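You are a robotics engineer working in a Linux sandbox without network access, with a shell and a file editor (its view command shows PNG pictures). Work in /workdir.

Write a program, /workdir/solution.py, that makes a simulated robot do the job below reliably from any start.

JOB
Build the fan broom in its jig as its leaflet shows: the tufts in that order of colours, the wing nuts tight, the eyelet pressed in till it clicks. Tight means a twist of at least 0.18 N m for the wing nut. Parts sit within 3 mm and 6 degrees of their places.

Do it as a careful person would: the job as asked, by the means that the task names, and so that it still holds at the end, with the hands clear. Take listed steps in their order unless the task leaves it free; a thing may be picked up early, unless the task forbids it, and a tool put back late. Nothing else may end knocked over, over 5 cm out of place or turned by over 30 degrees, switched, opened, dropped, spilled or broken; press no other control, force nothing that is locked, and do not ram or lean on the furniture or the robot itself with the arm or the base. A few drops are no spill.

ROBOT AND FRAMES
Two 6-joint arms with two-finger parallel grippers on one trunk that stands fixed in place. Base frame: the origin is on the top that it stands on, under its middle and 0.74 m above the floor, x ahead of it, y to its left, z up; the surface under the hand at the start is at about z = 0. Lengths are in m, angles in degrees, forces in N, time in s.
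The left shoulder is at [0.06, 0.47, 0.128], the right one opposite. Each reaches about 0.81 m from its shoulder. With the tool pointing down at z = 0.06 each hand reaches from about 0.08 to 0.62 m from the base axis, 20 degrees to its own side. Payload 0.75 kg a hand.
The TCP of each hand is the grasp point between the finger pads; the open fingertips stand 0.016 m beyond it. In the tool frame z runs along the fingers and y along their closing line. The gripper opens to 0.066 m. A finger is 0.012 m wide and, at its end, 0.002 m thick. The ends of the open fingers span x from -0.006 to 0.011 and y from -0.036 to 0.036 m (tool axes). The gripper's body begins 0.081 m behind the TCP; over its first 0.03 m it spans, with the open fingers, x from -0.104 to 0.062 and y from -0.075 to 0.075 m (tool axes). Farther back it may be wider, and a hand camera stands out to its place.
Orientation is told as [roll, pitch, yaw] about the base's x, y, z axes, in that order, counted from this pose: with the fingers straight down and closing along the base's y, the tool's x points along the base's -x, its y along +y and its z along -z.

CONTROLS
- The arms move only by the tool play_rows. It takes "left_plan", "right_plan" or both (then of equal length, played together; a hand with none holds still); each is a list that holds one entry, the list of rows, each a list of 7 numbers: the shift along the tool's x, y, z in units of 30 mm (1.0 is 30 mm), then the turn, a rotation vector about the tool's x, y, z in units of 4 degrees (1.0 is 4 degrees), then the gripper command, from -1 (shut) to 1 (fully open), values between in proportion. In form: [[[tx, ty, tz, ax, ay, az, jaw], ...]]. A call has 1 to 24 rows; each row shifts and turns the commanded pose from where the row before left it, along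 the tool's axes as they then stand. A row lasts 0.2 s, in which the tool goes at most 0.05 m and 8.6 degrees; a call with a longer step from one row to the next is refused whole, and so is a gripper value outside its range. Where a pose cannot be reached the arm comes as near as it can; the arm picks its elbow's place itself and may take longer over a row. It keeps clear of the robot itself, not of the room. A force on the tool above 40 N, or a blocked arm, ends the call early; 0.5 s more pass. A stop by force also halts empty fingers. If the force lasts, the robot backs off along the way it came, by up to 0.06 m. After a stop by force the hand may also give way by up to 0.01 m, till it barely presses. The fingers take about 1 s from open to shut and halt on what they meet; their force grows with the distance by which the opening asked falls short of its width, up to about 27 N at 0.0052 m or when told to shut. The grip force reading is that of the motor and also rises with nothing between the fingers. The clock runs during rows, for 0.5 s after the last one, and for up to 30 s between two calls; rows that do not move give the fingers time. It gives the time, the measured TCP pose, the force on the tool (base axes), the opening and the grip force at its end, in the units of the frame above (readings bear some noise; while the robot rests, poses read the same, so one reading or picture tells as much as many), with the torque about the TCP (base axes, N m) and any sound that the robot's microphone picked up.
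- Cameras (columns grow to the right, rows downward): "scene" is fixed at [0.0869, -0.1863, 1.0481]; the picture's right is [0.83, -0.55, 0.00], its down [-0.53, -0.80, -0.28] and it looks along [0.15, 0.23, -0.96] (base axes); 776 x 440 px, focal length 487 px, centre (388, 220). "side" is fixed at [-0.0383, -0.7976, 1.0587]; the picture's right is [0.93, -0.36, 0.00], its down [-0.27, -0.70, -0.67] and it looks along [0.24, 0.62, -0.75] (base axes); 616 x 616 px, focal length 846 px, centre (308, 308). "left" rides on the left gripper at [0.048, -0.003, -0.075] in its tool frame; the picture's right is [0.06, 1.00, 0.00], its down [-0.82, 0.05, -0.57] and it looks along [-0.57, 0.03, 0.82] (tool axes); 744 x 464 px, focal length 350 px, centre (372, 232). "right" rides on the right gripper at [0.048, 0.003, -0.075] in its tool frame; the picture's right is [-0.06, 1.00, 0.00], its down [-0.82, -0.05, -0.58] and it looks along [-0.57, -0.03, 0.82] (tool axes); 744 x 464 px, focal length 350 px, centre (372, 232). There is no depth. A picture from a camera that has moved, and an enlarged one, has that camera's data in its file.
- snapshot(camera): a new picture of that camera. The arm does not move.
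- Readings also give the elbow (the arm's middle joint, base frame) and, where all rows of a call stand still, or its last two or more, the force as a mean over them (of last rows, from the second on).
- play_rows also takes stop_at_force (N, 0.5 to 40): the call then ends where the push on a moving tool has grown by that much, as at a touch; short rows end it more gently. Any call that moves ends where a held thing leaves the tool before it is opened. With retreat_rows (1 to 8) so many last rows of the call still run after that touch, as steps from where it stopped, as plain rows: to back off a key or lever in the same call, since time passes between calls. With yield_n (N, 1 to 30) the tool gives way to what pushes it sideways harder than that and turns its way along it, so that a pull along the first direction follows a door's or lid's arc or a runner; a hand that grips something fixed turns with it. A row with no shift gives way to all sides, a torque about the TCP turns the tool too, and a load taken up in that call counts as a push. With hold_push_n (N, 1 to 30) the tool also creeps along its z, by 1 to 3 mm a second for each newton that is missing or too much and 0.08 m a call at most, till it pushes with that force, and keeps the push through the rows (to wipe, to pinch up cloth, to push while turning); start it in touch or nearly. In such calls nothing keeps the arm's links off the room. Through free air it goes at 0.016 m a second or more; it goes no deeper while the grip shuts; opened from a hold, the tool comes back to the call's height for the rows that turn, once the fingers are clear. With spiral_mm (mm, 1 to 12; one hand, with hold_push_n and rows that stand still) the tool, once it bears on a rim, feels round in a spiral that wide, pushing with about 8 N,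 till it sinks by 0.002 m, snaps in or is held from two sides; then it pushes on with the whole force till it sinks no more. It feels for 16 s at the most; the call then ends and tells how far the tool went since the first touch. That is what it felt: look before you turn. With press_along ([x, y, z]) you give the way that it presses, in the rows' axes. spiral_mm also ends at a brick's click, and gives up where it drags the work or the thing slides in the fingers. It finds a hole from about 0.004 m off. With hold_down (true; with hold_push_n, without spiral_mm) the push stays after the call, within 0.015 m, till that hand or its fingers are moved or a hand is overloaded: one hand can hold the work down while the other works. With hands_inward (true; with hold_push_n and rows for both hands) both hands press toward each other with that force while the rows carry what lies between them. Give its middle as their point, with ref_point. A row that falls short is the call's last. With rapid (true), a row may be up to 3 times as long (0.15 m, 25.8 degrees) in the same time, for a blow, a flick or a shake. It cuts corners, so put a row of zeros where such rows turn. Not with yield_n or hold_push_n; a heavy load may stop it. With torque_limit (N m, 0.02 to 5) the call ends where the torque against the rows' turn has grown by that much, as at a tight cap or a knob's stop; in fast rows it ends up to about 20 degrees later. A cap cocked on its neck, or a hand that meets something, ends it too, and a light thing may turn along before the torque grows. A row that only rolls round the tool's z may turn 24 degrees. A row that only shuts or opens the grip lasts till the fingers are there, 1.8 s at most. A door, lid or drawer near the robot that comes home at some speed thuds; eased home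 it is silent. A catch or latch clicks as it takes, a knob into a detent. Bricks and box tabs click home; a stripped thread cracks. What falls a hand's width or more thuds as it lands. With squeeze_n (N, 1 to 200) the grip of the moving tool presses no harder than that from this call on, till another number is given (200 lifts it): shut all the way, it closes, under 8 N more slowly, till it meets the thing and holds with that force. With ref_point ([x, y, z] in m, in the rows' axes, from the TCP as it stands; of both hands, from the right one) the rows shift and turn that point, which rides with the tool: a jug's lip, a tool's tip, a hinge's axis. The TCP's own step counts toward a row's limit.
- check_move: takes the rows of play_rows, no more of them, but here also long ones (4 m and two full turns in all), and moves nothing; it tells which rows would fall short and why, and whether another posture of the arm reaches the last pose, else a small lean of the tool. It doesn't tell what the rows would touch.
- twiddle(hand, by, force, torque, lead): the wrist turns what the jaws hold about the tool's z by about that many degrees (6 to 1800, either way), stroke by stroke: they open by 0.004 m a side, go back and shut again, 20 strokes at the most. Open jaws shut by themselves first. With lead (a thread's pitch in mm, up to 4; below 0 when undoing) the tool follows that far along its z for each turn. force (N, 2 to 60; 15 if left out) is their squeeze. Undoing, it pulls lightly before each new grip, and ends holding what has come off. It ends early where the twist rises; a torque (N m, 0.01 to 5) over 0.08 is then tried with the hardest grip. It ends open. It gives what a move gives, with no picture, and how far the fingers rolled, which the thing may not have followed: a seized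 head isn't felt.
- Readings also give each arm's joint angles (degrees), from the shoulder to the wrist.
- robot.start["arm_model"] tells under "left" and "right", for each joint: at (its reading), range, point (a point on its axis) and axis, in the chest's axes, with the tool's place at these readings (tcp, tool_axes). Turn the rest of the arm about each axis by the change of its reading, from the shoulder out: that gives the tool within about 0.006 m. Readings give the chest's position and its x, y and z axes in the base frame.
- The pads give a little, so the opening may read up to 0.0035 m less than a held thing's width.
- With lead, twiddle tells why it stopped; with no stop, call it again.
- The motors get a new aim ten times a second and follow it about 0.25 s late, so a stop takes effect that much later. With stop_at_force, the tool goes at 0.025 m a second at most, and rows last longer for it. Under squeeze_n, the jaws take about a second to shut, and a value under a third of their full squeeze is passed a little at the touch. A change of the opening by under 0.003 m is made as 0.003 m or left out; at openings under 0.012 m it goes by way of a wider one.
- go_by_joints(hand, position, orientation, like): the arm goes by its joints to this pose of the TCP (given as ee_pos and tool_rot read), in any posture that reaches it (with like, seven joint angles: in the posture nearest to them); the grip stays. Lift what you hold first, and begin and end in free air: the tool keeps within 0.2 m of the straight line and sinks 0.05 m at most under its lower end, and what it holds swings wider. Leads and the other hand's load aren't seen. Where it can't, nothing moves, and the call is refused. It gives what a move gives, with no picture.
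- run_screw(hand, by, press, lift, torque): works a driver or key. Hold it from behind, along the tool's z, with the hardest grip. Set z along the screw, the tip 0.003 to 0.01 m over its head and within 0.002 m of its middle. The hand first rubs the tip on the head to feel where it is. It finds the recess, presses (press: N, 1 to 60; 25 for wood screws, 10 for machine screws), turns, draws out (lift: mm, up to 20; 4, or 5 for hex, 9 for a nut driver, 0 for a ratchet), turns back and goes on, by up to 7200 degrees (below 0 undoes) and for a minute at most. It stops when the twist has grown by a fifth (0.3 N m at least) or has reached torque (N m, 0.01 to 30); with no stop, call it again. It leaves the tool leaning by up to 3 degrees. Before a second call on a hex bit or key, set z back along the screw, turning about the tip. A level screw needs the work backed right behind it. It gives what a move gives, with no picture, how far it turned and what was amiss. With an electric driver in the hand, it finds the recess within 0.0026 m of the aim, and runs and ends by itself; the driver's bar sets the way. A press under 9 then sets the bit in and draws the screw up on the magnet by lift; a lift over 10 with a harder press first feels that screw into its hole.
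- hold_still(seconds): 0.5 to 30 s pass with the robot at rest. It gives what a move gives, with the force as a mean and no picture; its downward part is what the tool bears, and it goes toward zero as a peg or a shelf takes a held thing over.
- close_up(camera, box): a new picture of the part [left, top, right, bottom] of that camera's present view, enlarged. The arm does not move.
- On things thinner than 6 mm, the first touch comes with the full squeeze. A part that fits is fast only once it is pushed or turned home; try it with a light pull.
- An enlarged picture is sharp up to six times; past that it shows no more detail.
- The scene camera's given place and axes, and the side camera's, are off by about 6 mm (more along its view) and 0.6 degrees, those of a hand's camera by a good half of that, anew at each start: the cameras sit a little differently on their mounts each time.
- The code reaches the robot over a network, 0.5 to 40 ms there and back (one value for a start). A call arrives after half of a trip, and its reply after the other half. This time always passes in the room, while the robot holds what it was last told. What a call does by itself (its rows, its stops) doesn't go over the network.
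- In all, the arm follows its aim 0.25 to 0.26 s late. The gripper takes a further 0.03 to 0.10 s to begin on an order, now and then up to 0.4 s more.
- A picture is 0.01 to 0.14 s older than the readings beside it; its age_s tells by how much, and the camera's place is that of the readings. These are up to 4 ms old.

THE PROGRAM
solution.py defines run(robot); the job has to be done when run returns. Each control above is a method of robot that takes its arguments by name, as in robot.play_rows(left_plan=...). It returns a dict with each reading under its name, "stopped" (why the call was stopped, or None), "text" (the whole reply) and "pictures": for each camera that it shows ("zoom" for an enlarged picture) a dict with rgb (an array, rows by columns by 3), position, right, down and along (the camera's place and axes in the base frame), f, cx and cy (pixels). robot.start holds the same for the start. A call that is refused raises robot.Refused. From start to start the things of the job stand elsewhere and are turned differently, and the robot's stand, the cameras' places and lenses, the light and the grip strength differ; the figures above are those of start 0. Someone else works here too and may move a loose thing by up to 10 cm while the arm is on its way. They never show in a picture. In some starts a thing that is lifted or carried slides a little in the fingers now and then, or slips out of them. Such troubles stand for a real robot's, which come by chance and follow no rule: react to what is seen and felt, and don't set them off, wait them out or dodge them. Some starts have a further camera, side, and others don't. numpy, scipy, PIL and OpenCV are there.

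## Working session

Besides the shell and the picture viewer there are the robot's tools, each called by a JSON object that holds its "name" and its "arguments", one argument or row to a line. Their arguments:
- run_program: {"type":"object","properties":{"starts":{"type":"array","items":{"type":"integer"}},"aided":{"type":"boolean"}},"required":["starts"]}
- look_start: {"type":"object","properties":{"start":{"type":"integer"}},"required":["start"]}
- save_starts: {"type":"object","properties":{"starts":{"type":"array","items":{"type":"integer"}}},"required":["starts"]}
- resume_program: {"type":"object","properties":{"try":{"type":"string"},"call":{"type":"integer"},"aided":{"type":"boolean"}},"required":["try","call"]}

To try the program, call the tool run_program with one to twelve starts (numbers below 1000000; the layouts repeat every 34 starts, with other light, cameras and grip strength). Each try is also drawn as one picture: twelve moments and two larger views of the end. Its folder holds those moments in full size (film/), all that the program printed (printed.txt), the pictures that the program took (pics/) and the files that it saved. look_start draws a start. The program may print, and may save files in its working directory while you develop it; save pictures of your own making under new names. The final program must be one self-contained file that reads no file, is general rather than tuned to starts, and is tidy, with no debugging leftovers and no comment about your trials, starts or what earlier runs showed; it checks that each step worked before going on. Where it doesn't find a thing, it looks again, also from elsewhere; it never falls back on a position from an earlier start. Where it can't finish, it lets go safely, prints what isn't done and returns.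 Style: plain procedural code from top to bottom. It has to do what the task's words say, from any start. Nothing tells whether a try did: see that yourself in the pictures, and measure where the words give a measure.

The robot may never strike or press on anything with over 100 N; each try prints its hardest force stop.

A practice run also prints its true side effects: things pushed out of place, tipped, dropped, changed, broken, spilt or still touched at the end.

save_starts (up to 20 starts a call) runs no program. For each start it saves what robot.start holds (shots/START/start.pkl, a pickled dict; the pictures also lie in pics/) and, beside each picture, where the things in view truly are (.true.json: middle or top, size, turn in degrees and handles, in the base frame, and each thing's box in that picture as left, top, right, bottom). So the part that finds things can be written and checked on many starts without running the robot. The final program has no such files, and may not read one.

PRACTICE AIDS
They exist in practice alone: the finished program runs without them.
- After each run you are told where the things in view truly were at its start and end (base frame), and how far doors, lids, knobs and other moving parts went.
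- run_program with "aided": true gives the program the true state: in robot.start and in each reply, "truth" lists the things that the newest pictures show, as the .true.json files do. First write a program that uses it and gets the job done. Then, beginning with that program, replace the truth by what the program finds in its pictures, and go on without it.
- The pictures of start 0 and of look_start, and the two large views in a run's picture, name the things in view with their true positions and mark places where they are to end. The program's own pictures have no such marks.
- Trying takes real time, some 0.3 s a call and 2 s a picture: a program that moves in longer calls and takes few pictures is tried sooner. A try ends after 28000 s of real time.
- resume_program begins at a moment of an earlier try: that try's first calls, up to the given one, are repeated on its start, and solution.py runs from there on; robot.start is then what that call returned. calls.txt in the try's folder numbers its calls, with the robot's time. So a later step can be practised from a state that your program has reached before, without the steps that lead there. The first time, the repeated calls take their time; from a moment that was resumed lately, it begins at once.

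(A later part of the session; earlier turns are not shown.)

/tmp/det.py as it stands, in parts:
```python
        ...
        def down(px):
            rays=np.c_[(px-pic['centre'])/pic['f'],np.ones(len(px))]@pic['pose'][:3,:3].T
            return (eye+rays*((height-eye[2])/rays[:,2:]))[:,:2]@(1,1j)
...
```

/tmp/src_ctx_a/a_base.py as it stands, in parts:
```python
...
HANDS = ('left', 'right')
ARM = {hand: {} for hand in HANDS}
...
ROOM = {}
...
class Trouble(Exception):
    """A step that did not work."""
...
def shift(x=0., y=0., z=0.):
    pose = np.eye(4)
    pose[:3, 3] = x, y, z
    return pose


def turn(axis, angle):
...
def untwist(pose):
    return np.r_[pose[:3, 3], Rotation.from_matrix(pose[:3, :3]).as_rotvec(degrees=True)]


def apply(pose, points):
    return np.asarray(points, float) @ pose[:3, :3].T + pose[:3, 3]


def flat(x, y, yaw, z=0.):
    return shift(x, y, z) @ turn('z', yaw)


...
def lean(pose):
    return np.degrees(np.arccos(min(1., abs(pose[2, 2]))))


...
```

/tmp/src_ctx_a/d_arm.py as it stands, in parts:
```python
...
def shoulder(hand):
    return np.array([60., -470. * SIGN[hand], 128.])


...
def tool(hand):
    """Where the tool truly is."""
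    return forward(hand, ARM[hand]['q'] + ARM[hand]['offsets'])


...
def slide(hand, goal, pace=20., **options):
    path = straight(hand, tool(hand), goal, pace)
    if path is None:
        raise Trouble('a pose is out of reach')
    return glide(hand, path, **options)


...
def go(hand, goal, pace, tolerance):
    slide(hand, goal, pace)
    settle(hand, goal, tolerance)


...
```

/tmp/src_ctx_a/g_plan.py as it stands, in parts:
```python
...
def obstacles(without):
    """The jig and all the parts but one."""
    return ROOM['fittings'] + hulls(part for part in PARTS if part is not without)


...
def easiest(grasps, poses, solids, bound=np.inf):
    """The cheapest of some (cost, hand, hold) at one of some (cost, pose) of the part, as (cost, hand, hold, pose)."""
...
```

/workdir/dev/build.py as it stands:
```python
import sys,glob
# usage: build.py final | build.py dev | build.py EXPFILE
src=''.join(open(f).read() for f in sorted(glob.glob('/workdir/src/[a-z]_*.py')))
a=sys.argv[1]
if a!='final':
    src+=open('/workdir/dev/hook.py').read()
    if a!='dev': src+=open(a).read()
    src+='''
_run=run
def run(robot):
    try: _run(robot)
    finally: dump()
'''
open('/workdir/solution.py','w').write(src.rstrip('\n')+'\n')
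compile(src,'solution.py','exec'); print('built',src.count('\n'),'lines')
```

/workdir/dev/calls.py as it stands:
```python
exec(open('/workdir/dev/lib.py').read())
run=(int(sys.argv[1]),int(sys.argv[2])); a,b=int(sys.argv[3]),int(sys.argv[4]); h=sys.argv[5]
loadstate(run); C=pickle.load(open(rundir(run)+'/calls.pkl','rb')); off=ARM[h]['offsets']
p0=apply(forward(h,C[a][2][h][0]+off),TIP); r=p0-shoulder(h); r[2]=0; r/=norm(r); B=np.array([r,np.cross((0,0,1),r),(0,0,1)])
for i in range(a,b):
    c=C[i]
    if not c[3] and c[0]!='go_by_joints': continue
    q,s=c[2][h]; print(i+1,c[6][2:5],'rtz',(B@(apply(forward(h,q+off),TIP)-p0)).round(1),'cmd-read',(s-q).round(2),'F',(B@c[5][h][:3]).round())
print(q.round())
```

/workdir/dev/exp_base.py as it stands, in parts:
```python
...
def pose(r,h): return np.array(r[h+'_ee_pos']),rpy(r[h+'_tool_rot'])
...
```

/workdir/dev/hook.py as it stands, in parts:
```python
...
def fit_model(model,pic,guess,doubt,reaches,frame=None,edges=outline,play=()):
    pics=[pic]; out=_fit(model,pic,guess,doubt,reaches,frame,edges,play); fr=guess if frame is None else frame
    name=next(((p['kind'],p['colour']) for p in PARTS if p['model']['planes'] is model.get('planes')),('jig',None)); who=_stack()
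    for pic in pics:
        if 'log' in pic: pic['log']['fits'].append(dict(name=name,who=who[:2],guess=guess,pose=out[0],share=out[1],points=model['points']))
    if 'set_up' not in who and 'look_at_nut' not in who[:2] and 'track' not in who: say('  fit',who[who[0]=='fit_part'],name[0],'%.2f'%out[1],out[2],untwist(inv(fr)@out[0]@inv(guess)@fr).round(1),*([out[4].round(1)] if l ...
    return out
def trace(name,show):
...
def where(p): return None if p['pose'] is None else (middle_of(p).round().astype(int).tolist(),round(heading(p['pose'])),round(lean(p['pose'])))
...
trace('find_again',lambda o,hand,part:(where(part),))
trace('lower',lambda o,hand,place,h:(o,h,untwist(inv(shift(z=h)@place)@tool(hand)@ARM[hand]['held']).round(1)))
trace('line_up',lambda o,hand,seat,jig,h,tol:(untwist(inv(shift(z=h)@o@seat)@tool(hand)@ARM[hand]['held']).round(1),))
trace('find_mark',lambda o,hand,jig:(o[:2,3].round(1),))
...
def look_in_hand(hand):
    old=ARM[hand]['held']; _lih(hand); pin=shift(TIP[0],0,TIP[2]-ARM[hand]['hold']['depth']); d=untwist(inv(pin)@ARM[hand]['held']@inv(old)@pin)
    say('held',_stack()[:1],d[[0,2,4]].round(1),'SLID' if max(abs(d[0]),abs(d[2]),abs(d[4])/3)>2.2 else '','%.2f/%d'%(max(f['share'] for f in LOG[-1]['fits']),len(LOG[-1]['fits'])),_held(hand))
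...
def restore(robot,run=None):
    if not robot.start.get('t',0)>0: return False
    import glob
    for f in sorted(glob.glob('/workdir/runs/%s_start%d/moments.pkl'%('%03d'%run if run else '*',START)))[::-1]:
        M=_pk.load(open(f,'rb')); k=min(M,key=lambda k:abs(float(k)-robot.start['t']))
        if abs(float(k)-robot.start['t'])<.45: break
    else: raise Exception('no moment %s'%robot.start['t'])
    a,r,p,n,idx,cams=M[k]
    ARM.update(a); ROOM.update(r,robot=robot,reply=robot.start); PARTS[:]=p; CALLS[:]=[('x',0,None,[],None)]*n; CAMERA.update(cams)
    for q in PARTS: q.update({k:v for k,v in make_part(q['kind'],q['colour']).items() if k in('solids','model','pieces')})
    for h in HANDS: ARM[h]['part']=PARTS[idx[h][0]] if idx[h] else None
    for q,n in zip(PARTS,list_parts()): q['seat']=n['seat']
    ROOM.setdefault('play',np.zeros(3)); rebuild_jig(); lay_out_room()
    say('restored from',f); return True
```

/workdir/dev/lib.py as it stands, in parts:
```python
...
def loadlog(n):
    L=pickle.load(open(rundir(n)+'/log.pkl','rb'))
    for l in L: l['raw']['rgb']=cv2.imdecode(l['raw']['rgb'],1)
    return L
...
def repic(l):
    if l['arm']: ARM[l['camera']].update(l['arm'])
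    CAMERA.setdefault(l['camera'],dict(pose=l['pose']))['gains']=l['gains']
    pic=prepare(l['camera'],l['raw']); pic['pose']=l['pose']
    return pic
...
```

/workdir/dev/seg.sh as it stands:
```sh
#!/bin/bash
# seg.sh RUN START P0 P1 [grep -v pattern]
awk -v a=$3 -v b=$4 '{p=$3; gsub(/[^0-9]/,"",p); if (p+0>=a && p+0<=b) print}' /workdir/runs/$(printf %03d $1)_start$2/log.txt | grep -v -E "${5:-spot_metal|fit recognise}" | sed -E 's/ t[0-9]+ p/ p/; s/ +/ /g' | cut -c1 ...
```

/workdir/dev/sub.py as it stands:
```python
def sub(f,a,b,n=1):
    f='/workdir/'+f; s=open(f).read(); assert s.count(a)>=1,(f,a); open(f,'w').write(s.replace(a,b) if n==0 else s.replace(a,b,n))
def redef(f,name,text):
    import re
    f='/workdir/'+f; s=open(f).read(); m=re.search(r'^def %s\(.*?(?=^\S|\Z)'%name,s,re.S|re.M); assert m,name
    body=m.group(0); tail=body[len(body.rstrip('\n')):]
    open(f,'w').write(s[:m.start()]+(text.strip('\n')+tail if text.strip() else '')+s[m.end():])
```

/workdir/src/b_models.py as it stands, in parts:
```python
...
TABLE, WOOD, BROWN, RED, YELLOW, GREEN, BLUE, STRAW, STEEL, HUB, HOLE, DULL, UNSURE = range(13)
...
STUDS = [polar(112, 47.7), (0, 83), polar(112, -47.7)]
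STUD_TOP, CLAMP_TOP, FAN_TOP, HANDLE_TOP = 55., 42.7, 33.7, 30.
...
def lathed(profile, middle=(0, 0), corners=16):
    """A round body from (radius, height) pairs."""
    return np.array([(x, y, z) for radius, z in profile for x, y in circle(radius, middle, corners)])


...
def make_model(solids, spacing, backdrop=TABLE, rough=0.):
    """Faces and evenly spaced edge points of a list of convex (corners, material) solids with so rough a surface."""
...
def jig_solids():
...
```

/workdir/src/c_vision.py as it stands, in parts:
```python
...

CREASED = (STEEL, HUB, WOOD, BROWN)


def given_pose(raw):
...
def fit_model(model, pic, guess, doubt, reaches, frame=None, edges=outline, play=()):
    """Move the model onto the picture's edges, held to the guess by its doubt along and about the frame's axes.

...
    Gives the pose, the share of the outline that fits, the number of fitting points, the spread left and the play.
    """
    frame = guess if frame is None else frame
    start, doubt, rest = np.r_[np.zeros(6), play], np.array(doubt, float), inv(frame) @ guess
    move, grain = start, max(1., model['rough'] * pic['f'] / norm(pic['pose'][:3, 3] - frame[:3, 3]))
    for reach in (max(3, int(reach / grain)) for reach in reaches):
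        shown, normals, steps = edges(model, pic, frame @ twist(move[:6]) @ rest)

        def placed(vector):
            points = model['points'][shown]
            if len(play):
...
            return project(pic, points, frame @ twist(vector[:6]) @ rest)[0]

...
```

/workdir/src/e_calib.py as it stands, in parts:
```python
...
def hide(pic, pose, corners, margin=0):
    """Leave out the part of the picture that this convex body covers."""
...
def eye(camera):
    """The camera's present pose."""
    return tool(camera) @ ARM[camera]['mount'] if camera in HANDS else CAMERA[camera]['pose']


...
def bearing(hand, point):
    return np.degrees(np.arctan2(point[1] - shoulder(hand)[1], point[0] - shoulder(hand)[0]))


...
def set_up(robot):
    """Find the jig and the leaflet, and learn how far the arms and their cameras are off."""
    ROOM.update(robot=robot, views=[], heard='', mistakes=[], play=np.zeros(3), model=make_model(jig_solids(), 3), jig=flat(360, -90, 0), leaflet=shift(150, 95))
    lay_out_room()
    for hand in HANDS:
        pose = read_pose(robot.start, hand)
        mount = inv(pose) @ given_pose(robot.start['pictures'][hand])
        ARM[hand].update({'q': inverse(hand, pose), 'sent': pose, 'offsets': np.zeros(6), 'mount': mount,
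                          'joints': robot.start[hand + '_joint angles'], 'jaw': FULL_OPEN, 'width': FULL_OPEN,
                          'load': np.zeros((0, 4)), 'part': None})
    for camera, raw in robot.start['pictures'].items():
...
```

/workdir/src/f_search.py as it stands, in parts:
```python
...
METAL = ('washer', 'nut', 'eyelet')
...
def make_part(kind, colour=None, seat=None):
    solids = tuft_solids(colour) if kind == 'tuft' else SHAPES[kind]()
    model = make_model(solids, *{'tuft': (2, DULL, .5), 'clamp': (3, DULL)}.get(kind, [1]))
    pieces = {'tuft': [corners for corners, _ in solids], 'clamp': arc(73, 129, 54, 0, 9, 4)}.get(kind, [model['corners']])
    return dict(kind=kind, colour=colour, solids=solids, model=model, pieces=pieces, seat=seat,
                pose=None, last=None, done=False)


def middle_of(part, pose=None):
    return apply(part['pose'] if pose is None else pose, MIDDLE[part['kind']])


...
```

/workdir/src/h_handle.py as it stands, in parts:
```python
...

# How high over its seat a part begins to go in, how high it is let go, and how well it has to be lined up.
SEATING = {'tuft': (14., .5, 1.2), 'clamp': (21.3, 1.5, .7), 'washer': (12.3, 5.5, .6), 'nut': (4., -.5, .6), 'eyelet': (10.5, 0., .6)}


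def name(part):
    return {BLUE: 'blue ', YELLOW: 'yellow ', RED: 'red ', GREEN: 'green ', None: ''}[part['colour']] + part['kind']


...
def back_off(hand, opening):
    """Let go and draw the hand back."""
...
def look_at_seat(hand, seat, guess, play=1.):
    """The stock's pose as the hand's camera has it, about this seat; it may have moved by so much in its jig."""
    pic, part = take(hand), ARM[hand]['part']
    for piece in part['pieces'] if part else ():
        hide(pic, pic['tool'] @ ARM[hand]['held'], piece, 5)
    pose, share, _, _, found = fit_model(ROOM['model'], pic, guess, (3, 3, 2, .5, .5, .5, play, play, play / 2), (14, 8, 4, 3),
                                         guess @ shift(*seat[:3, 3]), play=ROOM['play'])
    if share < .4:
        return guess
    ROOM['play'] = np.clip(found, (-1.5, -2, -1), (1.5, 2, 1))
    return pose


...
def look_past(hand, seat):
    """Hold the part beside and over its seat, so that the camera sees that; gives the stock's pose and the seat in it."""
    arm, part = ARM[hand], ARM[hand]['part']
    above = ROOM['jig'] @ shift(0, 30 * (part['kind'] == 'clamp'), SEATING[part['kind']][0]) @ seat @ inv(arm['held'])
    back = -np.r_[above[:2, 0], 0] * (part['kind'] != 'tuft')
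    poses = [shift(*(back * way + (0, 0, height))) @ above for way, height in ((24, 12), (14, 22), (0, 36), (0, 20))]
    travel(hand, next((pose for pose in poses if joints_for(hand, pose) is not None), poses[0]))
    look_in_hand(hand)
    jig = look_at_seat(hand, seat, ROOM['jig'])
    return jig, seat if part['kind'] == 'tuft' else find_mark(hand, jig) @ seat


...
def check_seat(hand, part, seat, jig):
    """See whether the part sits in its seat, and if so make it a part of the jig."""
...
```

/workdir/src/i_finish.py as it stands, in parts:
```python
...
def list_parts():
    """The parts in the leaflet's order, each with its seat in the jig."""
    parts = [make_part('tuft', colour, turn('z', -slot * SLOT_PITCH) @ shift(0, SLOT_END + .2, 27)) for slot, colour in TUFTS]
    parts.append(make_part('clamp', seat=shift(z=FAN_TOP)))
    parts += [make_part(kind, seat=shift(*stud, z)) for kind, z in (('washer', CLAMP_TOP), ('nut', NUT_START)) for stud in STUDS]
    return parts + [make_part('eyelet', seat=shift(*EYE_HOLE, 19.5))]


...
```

```bash
cd /workdir/dev; python3 - <<'EOF'
from sub import *
f='src/h_handle.py'
sub(f,"""# How high over its seat a part begins to go in, how high it is let go, and how well it has to be lined up.
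SEATING = {'tuft': (14., .5, 1.2), 'clamp': (21.3, 1.5, .7), 'washer': (12.3, 5.5, .6), 'nut': (4., -.5, .6), 'eyelet': (10.5, 0., .6)}
""","""# How high over its seat a part begins to go in, and how high it is let go.
SEATING = {'tuft': (13., .5), 'clamp': (21.3, 1.5), 'washer': (12.3, 5.5), 'nut': (4., -1.), 'eyelet': (10.5, 0.)}
# Where to aim, try by try, outward and sideways from the shoulder. A soft arm that presses down slides outward.
AIMS = ((-.5, 0), (-1.4, 0), (-.5, 1), (-.5, -1), (.6, 0), (-2.2, 0), (-1.4, 1.3), (-1.4, -1.3))
""")
sub(f,"((24, 12), (14, 22), (0, 36), (0, 20))","((24, 17), (14, 24), (0, 36), (0, 17))")
redef(f,'line_up','''
def held_off(hand, pose):
    """How far the held part's middle is from where it would be in this pose."""
    part = ARM[hand]['part']
    return middle_of(part, tool(hand) @ ARM[hand]['held']) - middle_of(part, pose)


def line_up(hand, seat, jig, entry):
    """Bring the held part down over a seat in steps, by sight.

    Gives the stock's pose as last seen, and the shift that makes up for the arm's straying on its way down.
    """
    arm, trim = ARM[hand], np.eye(4)
    slide(hand, shift(z=entry + 17) @ jig @ seat @ inv(arm['held']), 8)
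    for height in (11, 5):
        goal = shift(z=entry + height) @ jig @ seat
        slide(hand, trim @ goal @ inv(arm['held']), 2.5)
        trim = shift(*np.clip(-.65 * held_off(hand, goal)[:2], -1.5, 1.5)) @ trim
        look_in_hand(hand)
        jig = look_at_seat(hand, seat, jig, .1)
    return jig, trim
''')
redef(f,'lower','''
def lower(hand, goal, trim):
    """Lower the held part to a pose, and against the way it slides off if it sticks; tells whether it went that far."""
    arm = ARM[hand]
    slide(hand, trim @ goal @ inv(arm['held']), 2.5)
    for _ in range(2):
        off = held_off(hand, goal)
        if off[2] > 1.3:
            trim = shift(*np.clip(-off[:2], -1.5, 1.5)) @ trim
            slide(hand, trim @ goal @ inv(arm['held']))
    look_in_hand(hand)
    return held_off(hand, goal)[2] < 2.3 and lean(tool(hand) @ arm['held']) < 12
''')
redef(f,'insert','''
def try_seat(hand, seat, aim):
    """One try at getting the held part into its seat; gives the stock's pose and the seat in it, or None."""
    part = ARM[hand]['part']
    entry, release = SEATING[part['kind']]
    jig, seat = look_past(hand, seat)
    short = seat @ shift(y=4) if part['kind'] == 'tuft' else seat
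    aimed = shift(*apply(turn('z', bearing(hand, tool(hand)[:3, 3])), (*aim, 0)))
    jig, trim = line_up(hand, inv(jig) @ aimed @ jig @ short, jig, entry)
    if not (lower(hand, aimed @ shift(z=entry - 5) @ jig @ short, trim)
            and (release > entry - 6 or lower(hand, shift(z=release) @ jig @ short, trim))):
        slide(hand, shift(z=entry + 12 - held_off(hand, jig @ short)[2]) @ tool(hand), 4)
        return None
    if part['kind'] == 'tuft':
        slide(hand, trim @ shift(z=release) @ jig @ seat @ shift(y=-3) @ inv(ARM[hand]['held']), 2)
    return jig, seat


def insert(hand, planned):
    """Bring the held part to its seat, in about the planned pose, and let go there; tells whether it sits."""
    arm, part = ARM[hand], ARM[hand]['part']
    seat = shift(z=-SEATING[part['kind']][1]) @ inv(ROOM['jig']) @ planned
    jig, seat = next(filter(None, (try_seat(hand, seat, aim) for aim in AIMS)), (None, None))
    if jig is None:
        raise Trouble(f'the {name(part)} would not go in')
    part['pose'] = jig @ seat
    back_off(hand, min(arm['hold']['opening'], arm['hold']['width'] + 11))
    return check_seat(hand, part, seat, jig)
''')
f='dev/hook.py'
sub(f,"trace('lower',lambda o,hand,place,h:(o,h,untwist(inv(shift(z=h)@place)@tool(hand)@ARM[hand]['held']).round(1)))","""def _rt(hand,v): return apply(turn('z',-bearing(hand,tool(hand)[:3,3])),v).round(1)
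trace('lower',lambda o,hand,goal,trim:(o,_rt(hand,held_off(hand,goal)),'trim',_rt(hand,trim[:3,3]),untwist(inv(goal)@tool(hand)@ARM[hand]['held'])[3:].round(1)))""")
sub(f,"trace('line_up',lambda o,hand,seat,jig,h,tol:(untwist(inv(shift(z=h)@o@seat)@tool(hand)@ARM[hand]['held']).round(1),))","trace('line_up',lambda o,hand,seat,jig,h:(_rt(hand,held_off(hand,shift(z=h)@o[0]@seat)),))")
EOF
cd ..; cat > exp/c1.py <<'EOF'

def run(robot):
    restore(robot,30)
    hand=next(h for h in HANDS if ARM[h]['part']); arm=ARM[hand]; part=arm['part']
    entry,release=SEATING[part['kind']]
    rel=shift(z=release)@ROOM['jig']@part['seat']
    seats=[rel@turn('z',a) for a in range(0,360,15 if part['kind'] in METAL else 360)]
    planned=easiest([(0,hand,arm['hold'])],[(0,s) for s in seats],obstacles(part))[3]
    seat0=shift(z=-release)@inv(ROOM['jig'])@planned
    for o in [(-.5,0)]*4+[(-1.4,0)]*3+[(.6,0)]*2:
        out=try_seat(hand,seat0,o)
        if out: slide(hand,shift(z=entry+12-held_off(hand,out[0]@out[1])[2])@tool(hand),4)
        print(o,bool(out),end='; ')
EOF
python3 dev/build.py exp/c1.py
```

```text
built 1919 lines
```

{"name": "resume_program", "arguments": {
  "try": "030_start3",
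  "call": 646,
  "aided": true
}}

```text
start 3: the program crashed; ended at 673 s after 114 calls; force stops 0; side effects: br nut0 is still touched; picture: runs/035_start3/film.png
truly, at the start (base frame, m): green bound tuft middle [0.281, 0.274, 0.007], turned -90.0 degrees; red bound tuft middle [0.399, 0.271, 0.007], turned -97.0 degrees; yellow bound tuft middle [0.093, -0.085, 0.007], turned 86.0 degrees; blue bound tuft middle [0.325, 0.134, 0.007], turned 12.0 degrees; yellow bound tuft middle [0.576, 0.371, 0.007], turned -90.0 degrees; red bound tuft middle [0.107, 0.233, 0.007], turned -78.0 degrees; green bound tuft middle [0.207, 0.293, 0.007], turned -97.0 degrees; clamp bar middle [0.341, -0.495, 0.005], turned 106.0 degrees; washer middle [0.46, -0.205, 0.013], turned -90.0 degrees; washer middle [0.462, -0.264, 0.013], turned -94.0 degrees; washer middle [0.46, -0.315, 0.013], turned -90.0 degrees; wing nut middle [0.419, -0.38, 0.007], turned -62.0 degrees; wing nut middle [0.165, -0.124, 0.007], turned -119.0 degrees; wing nut middle [0.014, -0.256, 0.007], turned 100.0 degrees; hanging eyelet middle [0.24, -0.314, 0.011], turned -49.0 degrees; broom stock middle [0.335, -0.125, 0.033], turned -90.0 degrees
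truly, at the end (base frame, m): green bound tuft middle [0.44, 0.004, 0.027], turned -126.0 degrees; red bound tuft middle [0.263, 0.023, 0.027], turned -66.0 degrees; yellow bound tuft middle [0.372, 0.034, 0.027], turned -102.0 degrees; blue bound tuft middle [0.334, 0.038, 0.027], turned -89.0 degrees; yellow bound tuft middle [0.298, 0.034, 0.027], turned -77.0 degrees; red bound tuft middle [0.409, 0.023, 0.027], turned -115.0 degrees; green bound tuft middle [0.23, 0.004, 0.027], turned -54.0 degrees; clamp bar middle [0.335, -0.054, 0.039], turned -90.0 degrees; washer middle [0.253, -0.064, 0.044], turned -107.0 degrees; washer middle [0.418, -0.063, 0.044], turned -4.0 degrees; washer middle [0.336, -0.057, 0.044], turned -102.0 degrees; wing nut middle [0.418, -0.065, 0.097], turned -150.0 degrees; wing nut middle [0.165, -0.124, 0.007], turned -119.0 degrees; wing nut middle [0.014, -0.256, 0.007], turned 100.0 degrees; hanging eyelet middle [0.24, -0.314, 0.011], turned -49.0 degrees; broom stock middle [0.335, -0.124, 0.033], turned -90.0 degrees
(-0.5, 0) False; (-0.5, 0) True; (-0.5, 0) True; (-0.5, 0) True; (-1.4, 0) True; (-1.4, 0) False; (-1.4, 0) False; Traceback (most recent call last):
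  File "<frozen runpy>", line 203, in _run_module_as_main
  File "<frozen runpy>", line 88, in _run_code
  File "solution.py", line 1918, in run
    try: _run(robot)
         ~~~~^^^^^^^
  File "solution.py", line 1912, in run
    out=try_seat(hand,seat0,o)
  File "solution.py", line 1550, in try_seat
    jig, trim = line_up(hand, inv(jig) @ aimed @ jig @ short, jig, entry)
                ~~~~~~~^^^^^^^^^^^^^^^^^^^^^^^^^^^^^^^^^^^^^^^^^^^^^^^^^^
  File "solution.py", line 1836, in traced
    try: out=f(*a,**k)
             ~^^^^^^^^
  File "solution.py", line 1520, in line_up
    slide(hand, shift(z=entry + 17) @ jig @ seat @ inv(arm['held']), 8)
    ~~~~~^^^^^^^^^^^^^^^^^^^^^^^^^^^^^^^^^^^^^^^^^^^^^^^^^^^^^^^^^^^^^^
  File "solution.py", line 538, in slide
    raise Trouble('a pose is out of reach')
<run_path>.Trouble: a pose is out of reach
```

```bash
cd /workdir; grep -E "find_mark|\] line_up|\] lower|SLID|TROUBLE" runs/035_start3/log.txt | cut -c1-120
```

```text
[651 t602 p3] find_mark [-1.3 -0.6]
[658 t606 p7] line_up [ 0.  -0.   4.3]
[662 t610 p8] held ['lower'] [ 0.3 -0.7  9.9] SLID 0.90/3 [('err', [-2, 2, 0], 'tilt 10/9')]
[662 t610 p8] lower False [-0.3 -0.   5.9] trim [-0.6 -0.2  0. ] [0.4 9.  0.8]
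[667 t613 p11] find_mark [-0.9 -0.5]
[674 t617 p15] line_up [0.5 0.2 5.1]
[676 t619 p16] lower True [0.7 0.4 1.4] trim [-0.2 -0.1  0. ] [-0.  -0.1  1.6]
[681 t622 p19] find_mark [-0.6  0.3]
[688 t626 p23] line_up [-0.3 -0.7  4.6]
[690 t628 p24] lower True [0.3 0.2 1. ] trim [-0.2  1.3  0. ] [-0.  -0.2  0.2]
[695 t631 p27] find_mark [-0.2  0.3]
[702 t635 p31] line_up [-0.1 -0.1  4.2]
[704 t637 p32] lower True [0.3 0.3 0.9] trim [-1.   0.3  0. ] [ 0.1 -0.2  0.3]
[709 t640 p35] find_mark [0.1 0.3]
[716 t644 p39] line_up [ 0.1 -0.1  6.6]
[720 t647 p40] lower True [0.3 0.4 1.7] trim [-0.8  1.1  0. ] [ 0.2 -0.3  1.5]
[724 t651 p41] held ['look_past'] [-0.2  0.3 -6.8] SLID 0.87/1 [('err', [-2, 2, 0], 'tilt 7/7')]
[726 t651 p43] find_mark [-0.6 -0.5]
[733 t655 p47] line_up [-0.5 -0.3  4.1]
[737 t659 p48] lower False [0.6 0.6 2.4] trim [-0.  0.  0.] [ 0.  -0.3  0.2]
[743 t662 p51] find_mark [ 0.5 -0.3]
[750 t666 p55] line_up [0.7 1.7 1.3]
[754 t669 p56] lower False [0.5 0.6 2.5] trim [ 0.2 -0.4  0. ] [-0.4 -0.8  0.3]
[760 t673 p59] find_mark [-0.   0.3]
[760 t673 p59] line_up TROUBLE a pose is out of reach
```

```bash
cd /workdir; dev/seg.sh 35 3 0 12 xxx; dev/seg.sh 35 3 49 60 xxx; cd dev; python3 calls.py 35 3 647 663 right | cut -c1-140;  python3 calls.py 35 3 740 760 right | cut -c1-140; COLS=3 S=.8 python3 show.py 35 3 1 2 4 5 6 7 53 55 58
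```

```text
[646 p0] restored from /workdir/runs/030_start3/moments.pkl
[649 p1] held ['look_past'] [-0. 0.1 -0. ] 0.88/1 [('err', [-2, 2, 0], 'tilt 0/0')]
[650 p2] fit look_at_seat jig 0.93 126 [ 0.6 0.8 -1. -0.1 0.3 -0. ] [-0.4 0.1 0.1]
[651 p3] find_mark [-1.3 -0.6]
[654 p4] held ['line_up'] [-0. 0. -0.] 0.88/1 [('err', [-3, 2, -1], 'tilt 1/1')]
[655 p5] fit look_at_seat jig 0.85 112 [ 2. 0.5 -1.9 0.2 0.3 0. ] [-0.4 0.1 0.1]
[657 p6] held ['line_up'] [ 0. -0. 0.] 0.88/1 [('err', [-3, 2, 1], 'tilt 1/1')]
[658 p7] fit look_at_seat jig 0.89 113 [0. 0.1 0.3 0. 0. 0. ] [-0.4 0.1 0.1]
[658 p7] line_up [ 0. -0. 4.3]
[662 p8] held ['lower'] [ 0.3 -0.7 9.9] SLID 0.90/3 [('err', [-2, 2, 0], 'tilt 10/9')]
[662 p8] lower False [-0.3 -0. 5.9] trim [-0.6 -0.2 0. ] [0.4 9. 0.8]
[665 p9] held ['look_past'] [ 0.1 -0.1 0. ] 0.89/1 [('err', [-3, 1, 0], 'tilt 0/1')]
[666 p10] fit look_at_seat jig 0.92 133 [-0.2 0.4 -0.3 -0. 0.1 -0. ] [-0.8 -0.1 0.1]
[667 p11] find_mark [-0.9 -0.5]
[670 p12] held ['line_up'] [ 0. -0. 0.] 0.87/1 [('err', [-2, 2, 1], 'tilt 1/1')]
[741 p49] held ['look_past'] [ 0.2 -0.3 -4. ] 0.96/1 [('err', [-2, 2, 1], 'tilt 4/4')]
[742 p50] fit look_at_seat jig 0.84 111 [-0.9 0.7 1.9 -0.7 0.3 -0.1] [ 0.9 -0.6 -0.1]
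[743 p51] find_mark [ 0.5 -0.3]
[746 p52] held ['line_up'] [ 0. -0. 0.1] 0.91/1 [('err', [-2, 2, 1], 'tilt 1/1')]
[747 p53] fit look_at_seat jig 0.86 101 [ 0.2 0.2 -2.5 0.5 0.2 0.1] [ 0.8 -0.6 -0.1]
[749 p54] held ['line_up'] [-0.1 0.2 -0.1] 0.95/1 [('err', [-2, 2, 1], 'tilt 1/1')]
[750 p55] fit look_at_seat jig 0.89 107 [ 0.6 -0.5 -0.2 0.2 0.6 -0.1] [ 0.8 -0.6 -0.1]
[750 p55] line_up [0.7 1.7 1.3]
[754 p56] held ['lower'] [ 0.1 -0.2 -0.2] 0.90/1 [('err', [-2, 2, 1], 'tilt 0/0')]
[754 p56] lower False [0.5 0.6 2.5] trim [ 0.2 -0.4 0. ] [-0.4 -0.8 0.3]
[758 p57] held ['look_past'] [-0.2 0.4 -4.8] 0.91/1 [('err', [-2, 2, 1], 'tilt 5/5')]
[759 p58] fit look_at_seat jig 0.93 127 [ 0. 0.7 -0.3 -0.3 0.2 -0.2] [-0. -0.4 0.1]
[760 p59] find_mark [-0. 0.3]
[760 p59] line_up TROUBLE a pose is out of reach
[760 p59] real 176 s, in calls 165 s
648 ['look_past', 'try_seat', 'run'] rtz [0. 0. 0.] cmd-read [-0.05 -0.33 -0.45 -0.23 -0.01  0.07] F [-11.  -0.  -4.]
652 ['slide', 'line_up', 'try_seat'] rtz [-22.5   7.   -3.1] cmd-read [ 0.14 -2.42  0.37 -0.14 -0.5   0.09] F [18. -1.  2.]
653 ['slide', 'line_up', 'try_seat'] rtz [-22.6   7.1  -7. ] cmd-read [ 0.1  -2.24  0.46 -0.22 -0.66 -0.14] F [17.  1.  0.]
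656 ['slide', 'line_up', 'try_seat'] rtz [-21.4   5.6 -13.7] cmd-read [-0.07 -0.46 -0.01 -0.03 -0.22 -0.07] F [2. 0. 3.]
659 ['slide', 'lower', 'try_seat'] rtz [-19.    5.4 -16.6] cmd-read [ 0.03 -0.2   0.84 -0.05 -0.77 -0.02] F [ 2.  0. 12.]
660 ['slide', 'lower', 'try_seat'] rtz [-19.1   5.4 -16.8] cmd-read [ 0.13 -1.54  0.66  0.01 -0.02 -0.14] F [18.  1.  4.]
661 ['slide', 'lower', 'try_seat'] rtz [-22.1   5.8 -17.5] cmd-read [ 0.16 -1.59  0.64 -0.07 -0.22 -0.09] F [16.  0.  4.]
663 ['slide', 'try_seat', 'run'] rtz [-22.4   6.1 -11. ] cmd-read [-0.03 -2.09 -1.08 -0.    0.45 -0.02] F [ 1.  1. -5.]
[49. 38. 62. -2. 75. 19.]
744 ['slide', 'line_up', 'try_seat'] rtz [-23.6  10.3  -4.3] cmd-read [ 0.15 -1.92 -0.83  0.15  0.49  0.03] F [22. -1.  1.]
745 ['slide', 'line_up', 'try_seat'] rtz [-23.4  10.4  -8.5] cmd-read [ 0.15 -1.87 -0.58 -0.03 -0.09 -0.19] F [21.  0.  2.]
748 ['slide', 'line_up', 'try_seat'] rtz [-21.3  11.4 -17.3] cmd-read [-0.2  -1.81 -0.7   0.18  0.36 -0.01] F [21.  1.  2.]
751 ['slide', 'lower', 'try_seat'] rtz [-20.5  10.7 -21.3] cmd-read [-0.37 -0.35  0.39  0.45 -0.44 -0.26] F [-7.  1.  6.]
752 ['slide', 'lower', 'try_seat'] rtz [-20.5  10.6 -21.3] cmd-read [-0.26 -2.04  0.91 -0.04 -0.56 -0.37] F [20.  1.  4.]
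753 ['slide', 'lower', 'try_seat'] rtz [-21.3  10.3 -21.3] cmd-read [-0.32 -1.8   0.51 -0.31 -0.07 -0.39] F [22.  1.  5.]
755 ['slide', 'try_seat', 'run'] rtz [-22.7  12.2  -8.7] cmd-read [-0.16 -1.24 -0.98 -0.11 -0.04  0.05] F [-14.  -0.  -4.]
756 ['travel', 'look_past', 'try_seat'] rtz [-21.4  10.1  15.9] cmd-read [-0.2  -1.9  -0.23  0.06 -0.27 -0.12] F [20. -1.  3.]
757 ['look_past', 'try_seat', 'run'] rtz [-20.8  10.   14.9] cmd-read [-0.18 -1.94 -0.33  0.02 -0.    0.  ] F [14.  0.  3.]
[ 48.  50.  35.   2. 101.  25.]
```

View /workdir/viz/show.png

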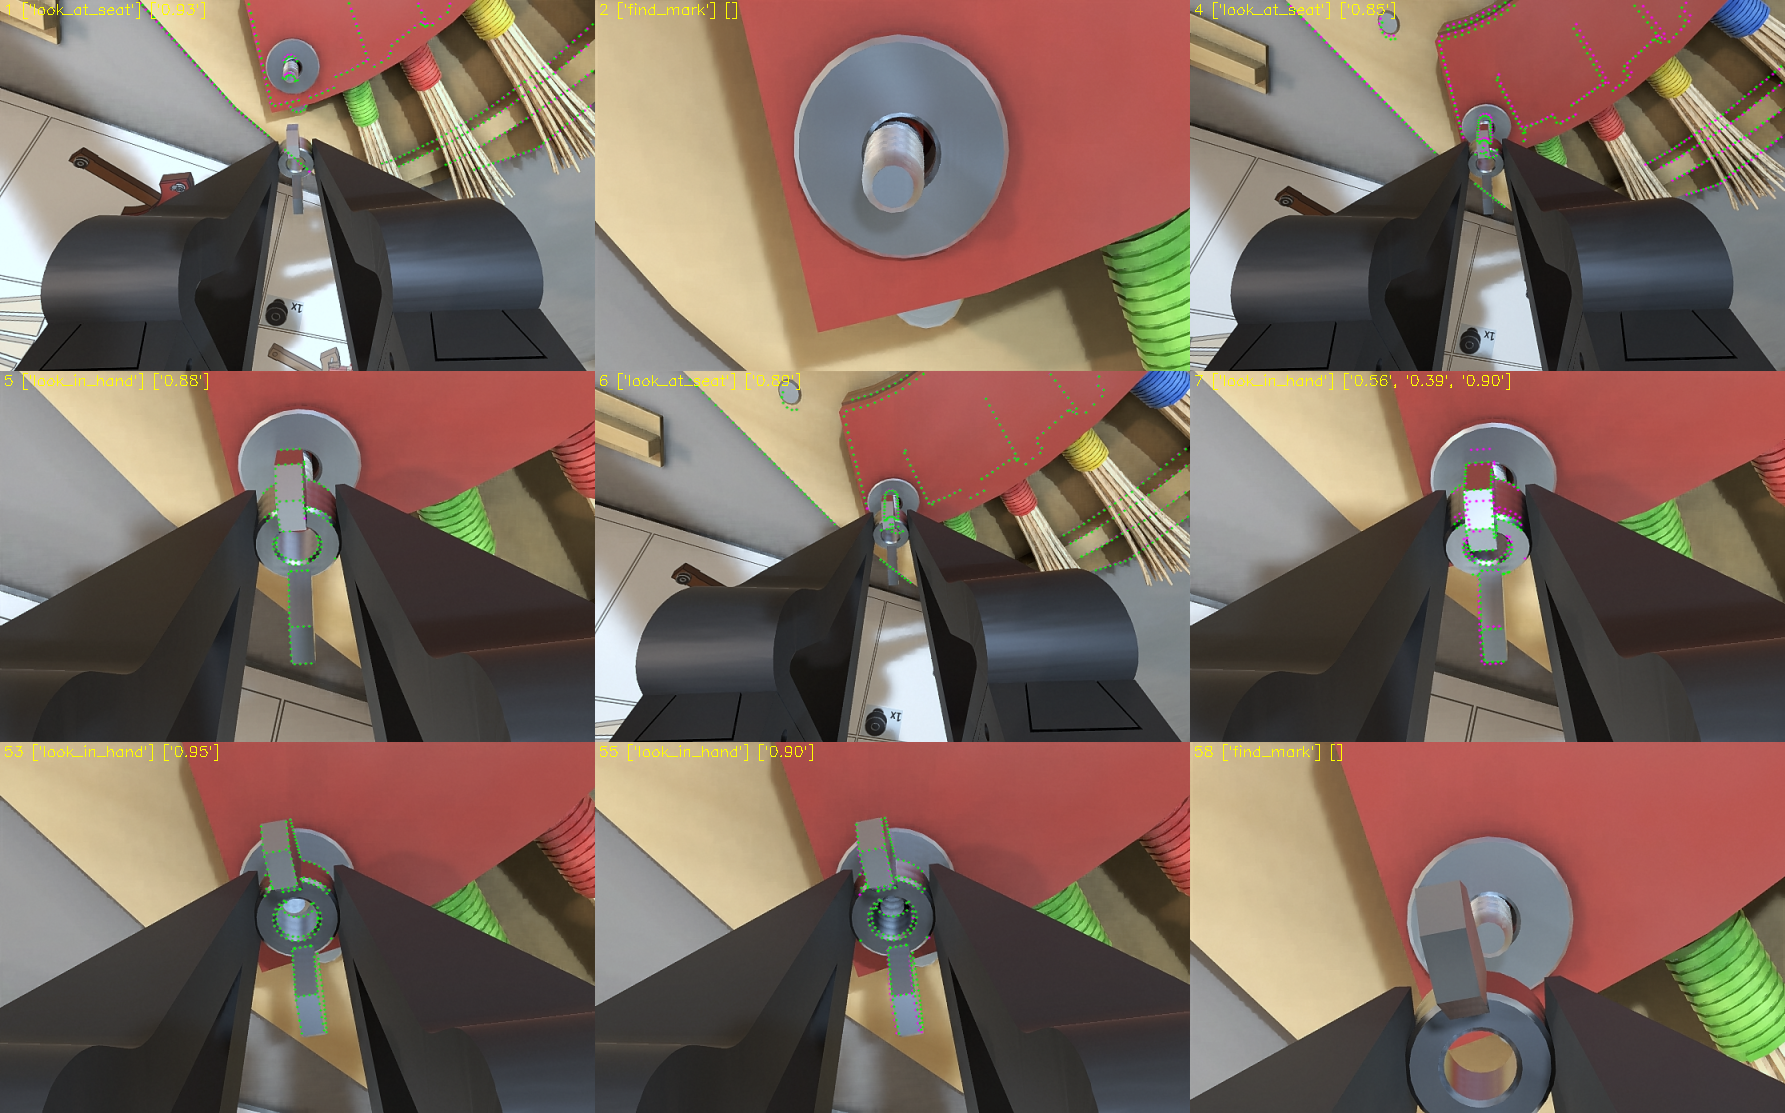

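```bash
cd /workdir/dev; python3 - <<'EOF'
from sub import *
f='src/c_vision.py'
sub(f,"""            if len(play):
                points = np.where(np.isin(model['owners'][shown, None], (WOOD, HUB)), apply(flat(*vector[6:]), points), points)
""","""            for materials, loose in zip(LOOSE, vector[6:].reshape(-1, 3)):
                points = np.where(np.isin(model['owners'][shown, None], materials), apply(flat(*loose), points), points)
""")
sub(f,"CREASED = (STEEL, HUB, WOOD, BROWN)\n","CREASED = (STEEL, HUB, WOOD, BROWN)\nLOOSE = ((WOOD, HUB), (RED, DULL))\n")
sub(f,"With a play (x, y, yaw) and three more doubts, the jig's plate may also move on the level under the stock.","With a play, and doubts for it, the jig's plate and the clamp may also move against the stock, each in x, y and yaw.")
sub('src/e_calib.py',"play=np.zeros(3)","play=np.zeros(6)")
sub('dev/hook.py',"ROOM.setdefault('play',np.zeros(3));","ROOM['play']=np.r_[ROOM.get('play',[]),np.zeros(6)][:6];")
f='src/h_handle.py'
sub(f,"""    pose, share, _, _, found = fit_model(ROOM['model'], pic, guess, (3, 3, 2, .5, .5, .5, play, play, play / 2), (14, 8, 4, 3),
                                         guess @ shift(*seat[:3, 3]), play=ROOM['play'])""","""    doubt = np.r_[3, 3, 2, .5, .5, .5, play * PLAY / 2]
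    pose, share, _, _, found = fit_model(ROOM['model'], pic, guess, doubt, (14, 8, 4, 3), guess @ shift(*seat[:3, 3]), play=ROOM['play'])""")
sub(f,"np.clip(found, (-1.5, -2, -1), (1.5, 2, 1))","np.clip(found, -PLAY, PLAY)")
sub(f,"# Where to aim,","# How far the plate and the clamp can move against the stock.\nPLAY = np.array([1.5, 2, 1, 1.2, 1, .6])\n# Where to aim,")
EOF
cd ..; cat > /tmp/ev.py <<'EOF'
T=list_parts(); R=[]
def model(k):
    solids=jig_solids()+[(apply(T[7]['seat'],c),m) for c,m in T[7]['solids']]
    for p in T[:7]: solids+=[(apply(p['seat'],c),UNSURE) for c in p['pieces']]
    if k!='washer':
        for st in STUDS: solids+=[(lathed([(12,42),(12,45.5)],st),UNSURE)]
    return make_model(solids,3)
M={k:model(k) for k in('washer','nut','eyelet')}
S=pickle.load(open('/workdir/ck/studs.pkl','rb'))
C=[((30,s),i,k,seat) for s,i,k,l,jig,seat,arm in S]
for run,k in (((31,2),'washer'),((35,3),'nut')):
    L=loadlog(run); C+=[(run,i,k,STUDS[0]) for i,l in enumerate(L) if 'find_mark' in l['stack'] and i<len(L)-5][:6]
cur=None
for run,i,k,seat in C:
    if cur!=run: L=loadlog(run); cur=run
    j=next(j for j in range(i+1,len(L)) if 'look_at_seat' in L[j]['stack'])
    part=make_part(k); row=[]; top=(*seat,HANDLE_TOP if k=='eyelet' else STUD_TOP)
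    for mode in (np.array([1,1,1,.01,.01,.01]),np.ones(6),np.ones(6)*.5):
        play=np.zeros(6); g=L[i-1]['fits'][0]['guess']; out=[]
        for n in (i-1,j):
            pic0=repic(L[n])
            for piece in part['pieces']: hide(pic0,pic0['tool']@L[n]['arm']['held'],piece,5)
            g,share,count,sp,play=fit_model(M[k],pic0,g,np.r_[3,3,2,.5,.5,.5,mode*PLAY/2*(1 if n<j else .1)],(14,8,4,3),g@shift(*seat,45),play=play)
            out.append(apply(g,top))
        row+=list(out[1]-out[0])
    print(run,i,k,np.array(row).round(1),play.round(1)); R.append([run[1]]+row)
R=np.array(R); print(np.sqrt((R[R[:,0]!=3,1:]**2).mean(0))); print(np.sqrt((R[R[:,0]==3,1:]**2).mean(0)))
EOF
dev/py < /tmp/ev.py
```

```text
(30, 0) 227 washer [-1.5 -0.9  1.2 -0.2 -0.3 -0.2 -1.7 -1.   1.4] [ 0.1 -0.4  0.  -0.1  0.1 -0.1]
(30, 0) 245 washer [-0.8 -0.6 -0.5 -0.6 -0.5 -0.6 -0.7 -0.6 -0.6] [ 0.4  0.3  0.  -0.2  0.1 -0. ]
(30, 0) 280 washer [-0.3 -0.1 -0.6 -0.2 -0.2 -0.4 -0.3 -0.2 -0.5] [-0.  -0.3 -0.  -0.2  0.3 -0. ]
(30, 0) 326 nut [ 0.2 -0.   0.2  0.2  0.   0.2  0.2 -0.   0.2] [-0.1 -0.6 -0.1 -0.1  0.1  0.1]
(30, 0) 348 nut [-0.2  0.4 -0.  -0.2  0.4 -0.  -0.2  0.3 -0.1] [-0.  -1.3  0.4  0.2  0.5 -0. ]
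(30, 0) 389 nut [-0.4 -0.1 -1.  -0.5 -0.1 -1.1 -0.4  0.1 -1.2] [-0.1 -1.   0.4  0.2  0.3 -0. ]
(30, 0) 406 eyelet [ 0.1 -0.3  0.1  0.1 -0.3  0.1  0.1 -0.2  0.1] [-0.  -0.3  0.7  0.   0.   0. ]
(30, 0) 434 eyelet [-0.1 -0.5 -1.  -0.1 -0.5 -1.  -0.1 -0.5 -1. ] [ 0.  -0.3  0.6  0.   0.   0. ]
(30, 2) 177 washer [-1.  -0.   0.1 -0.7 -0.  -0.2 -0.6  0.5 -0.1] [-0.5 -0.2  0.4  0.3  0.2 -0.1]
(30, 2) 276 washer [-0.4 -0.3 -0.2 -0.3 -0.3 -0.3 -0.4  0.2  0.2] [-0.4 -0.   0.3  0.3  0.2 -0.1]
(30, 2) 826 washer [-0.3  0.3  0.4 -0.2  0.2  0.3 -0.6  0.2  0.8] [-0.4 -0.1  0.4  0.2  0.1 -0.1]
(30, 3) 155 washer [ 0.2  0.1 -0.3  0.2  0.2 -0.3  0.2  0.2 -0.3] [-0.1 -0.4  0.1  0.3 -0.2 -0. ]
(30, 3) 173 washer [-0.1 -0.3 -0.3 -0.1 -0.2 -0.3 -0.1 -0.2 -0.3] [ 0.   0.6 -0.   0.6  0.4 -0.1]
(30, 3) 194 washer [ 0.2 -0.9 -0.1  0.2  0.   0.3  0.   0.1  0. ] [ 0.2  0.1  0.1  0.5 -0.2 -0.1]
(30, 3) 213 nut [ 0.4 -0.3 -0.   0.5 -0.3 -0.1  0.3 -0.3  0.1] [-0.2  0.1  0.1  0.2  0.  -0. ]
(30, 3) 237 nut [ 0.  -0.2  0.1  0.1 -0.2  0.   0.1 -0.2  0. ] [-0.2  0.   0.1  0.2 -0.  -0.1]
(30, 3) 259 nut [ 0.  -0.5  0.1 -0.1 -0.6  0.2  0.  -0.5  0.1] [-0.2  0.   0.1  0.2  0.  -0.1]
(30, 3) 281 nut [ 0.4 -0.3  0.   0.4 -0.3 -0.   0.2 -0.4  0.3] [-0.2  0.   0.1  0.3  0.1 -0. ]
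(30, 3) 307 nut [-0.4 -0.5  0.3 -0.4 -0.5  0.4 -0.6 -0.6  0.5] [-0.3 -0.1  0.1  0.3  0.1 -0. ]
(30, 3) 334 nut [-1.   0.5 -0.7 -0.8  0.3 -0.6 -0.6  0.3 -0.5] [-0.3 -1.   0.1  0.3  0.3 -0.1]
(30, 3) 360 nut [-0.8  0.8 -0.6 -0.9  0.7 -0.7 -0.8  0.9 -0.7] [-0.4 -0.9  0.   0.3  0.3 -0. ]
(30, 8) 152 washer [ 0.   0.2 -0.3  0.   0.3 -0.3  0.1  0.2 -0.3] [-0.1 -0.2 -0.2  0.1  0.4 -0. ]
(30, 8) 237 washer [ 0.1 -0.3 -0.3 -0.1 -0.  -0.3  0.1 -0.2 -0.3] [-0.2 -0.3 -0.1  0.   0.2 -0. ]
(30, 11) 161 washer [ 0.3  0.2 -0.3  0.4  0.3 -0.3  0.4  0.2 -0.3] [-0.3 -0.7 -0.1 -0.1 -0.1 -0.1]
(30, 11) 178 washer [-0.1 -0.2 -1.1  0.  -0.1 -1.  -0.1 -0.2 -1. ] [-0.1  0.   0.4  0.1  0.2 -0.1]
(31, 2) 2 washer [-0.6  0.5 -0.3 -0.5  0.5 -0.4 -0.5  0.9 -0.1] [-0.5 -0.3  0.3  0.3  0.2 -0.1]
(31, 2) 10 washer [ 0.1  0.3 -0.5 -0.3  0.1 -0.2  0.   0.5 -0.2] [-0.4 -0.1  0.4  0.2  0.2 -0.1]
(31, 2) 18 washer [-0.   0.3 -0.3  0.1  0.3 -0.4 -0.1  0.5 -0.1] [-0.4 -0.1  0.4  0.2  0.2 -0.1]
(31, 2) 24 washer [ 0.6  0.3 -0.8  0.5  0.2 -0.8  0.7  0.4 -1. ] [-0.3 -0.   0.3  0.1  0.3  0. ]
(31, 2) 32 washer [ 0.4  0.6 -0.3 -0.2  0.1 -0.1  0.3  0.5 -0.3] [-0.3 -0.2  0.2  0.2  0.3  0. ]
(31, 2) 38 washer [ 0.5  0.7  0.1  0.3  0.3 -0.   0.5  0.5 -0. ] [-0.3 -0.2  0.2  0.2  0.3  0. ]
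(35, 3) 2 nut [ 2.   0.5 -1.9 -0.2 -0.5  0.2  0.3 -0.3 -0.2] [-0.2  0.1  0.1  0.2  0.  -0. ]
(35, 3) 10 nut [-0.3 -0.2  0.6  0.2  0.   0.1 -0.3 -0.2  0.6] [-0.2 -0.   0.1  0.3  0.  -0.1]
(35, 3) 18 nut [ 0.2 -0.4 -0.   0.2 -0.4  0.   0.2 -0.5 -0. ] [-0.2  0.2  0.2  0.3 -0.1 -0.1]
(35, 3) 26 nut [-0.  -0.4  0.1  0.  -0.3  0.1 -0.1 -0.4  0.2] [-0.1  0.2  0.2  0.2 -0.1 -0.1]
(35, 3) 34 nut [ 0.6 -0.3 -0.1  0.5 -0.3  0.1  0.5 -0.3  0.1] [-0.1  0.3  0.2  0.1 -0.  -0.1]
(35, 3) 42 nut [ 1.  -0.3 -0.5  1.  -0.2 -0.4  1.1 -0.2 -0.6] [-0.1  0.3  0.2  0.1  0.1 -0. ]
[0.52 0.4  0.57 0.33 0.28 0.5  0.52 0.46 0.62]
[0.69 0.46 0.59 0.47 0.36 0.32 0.45 0.39 0.36]
```

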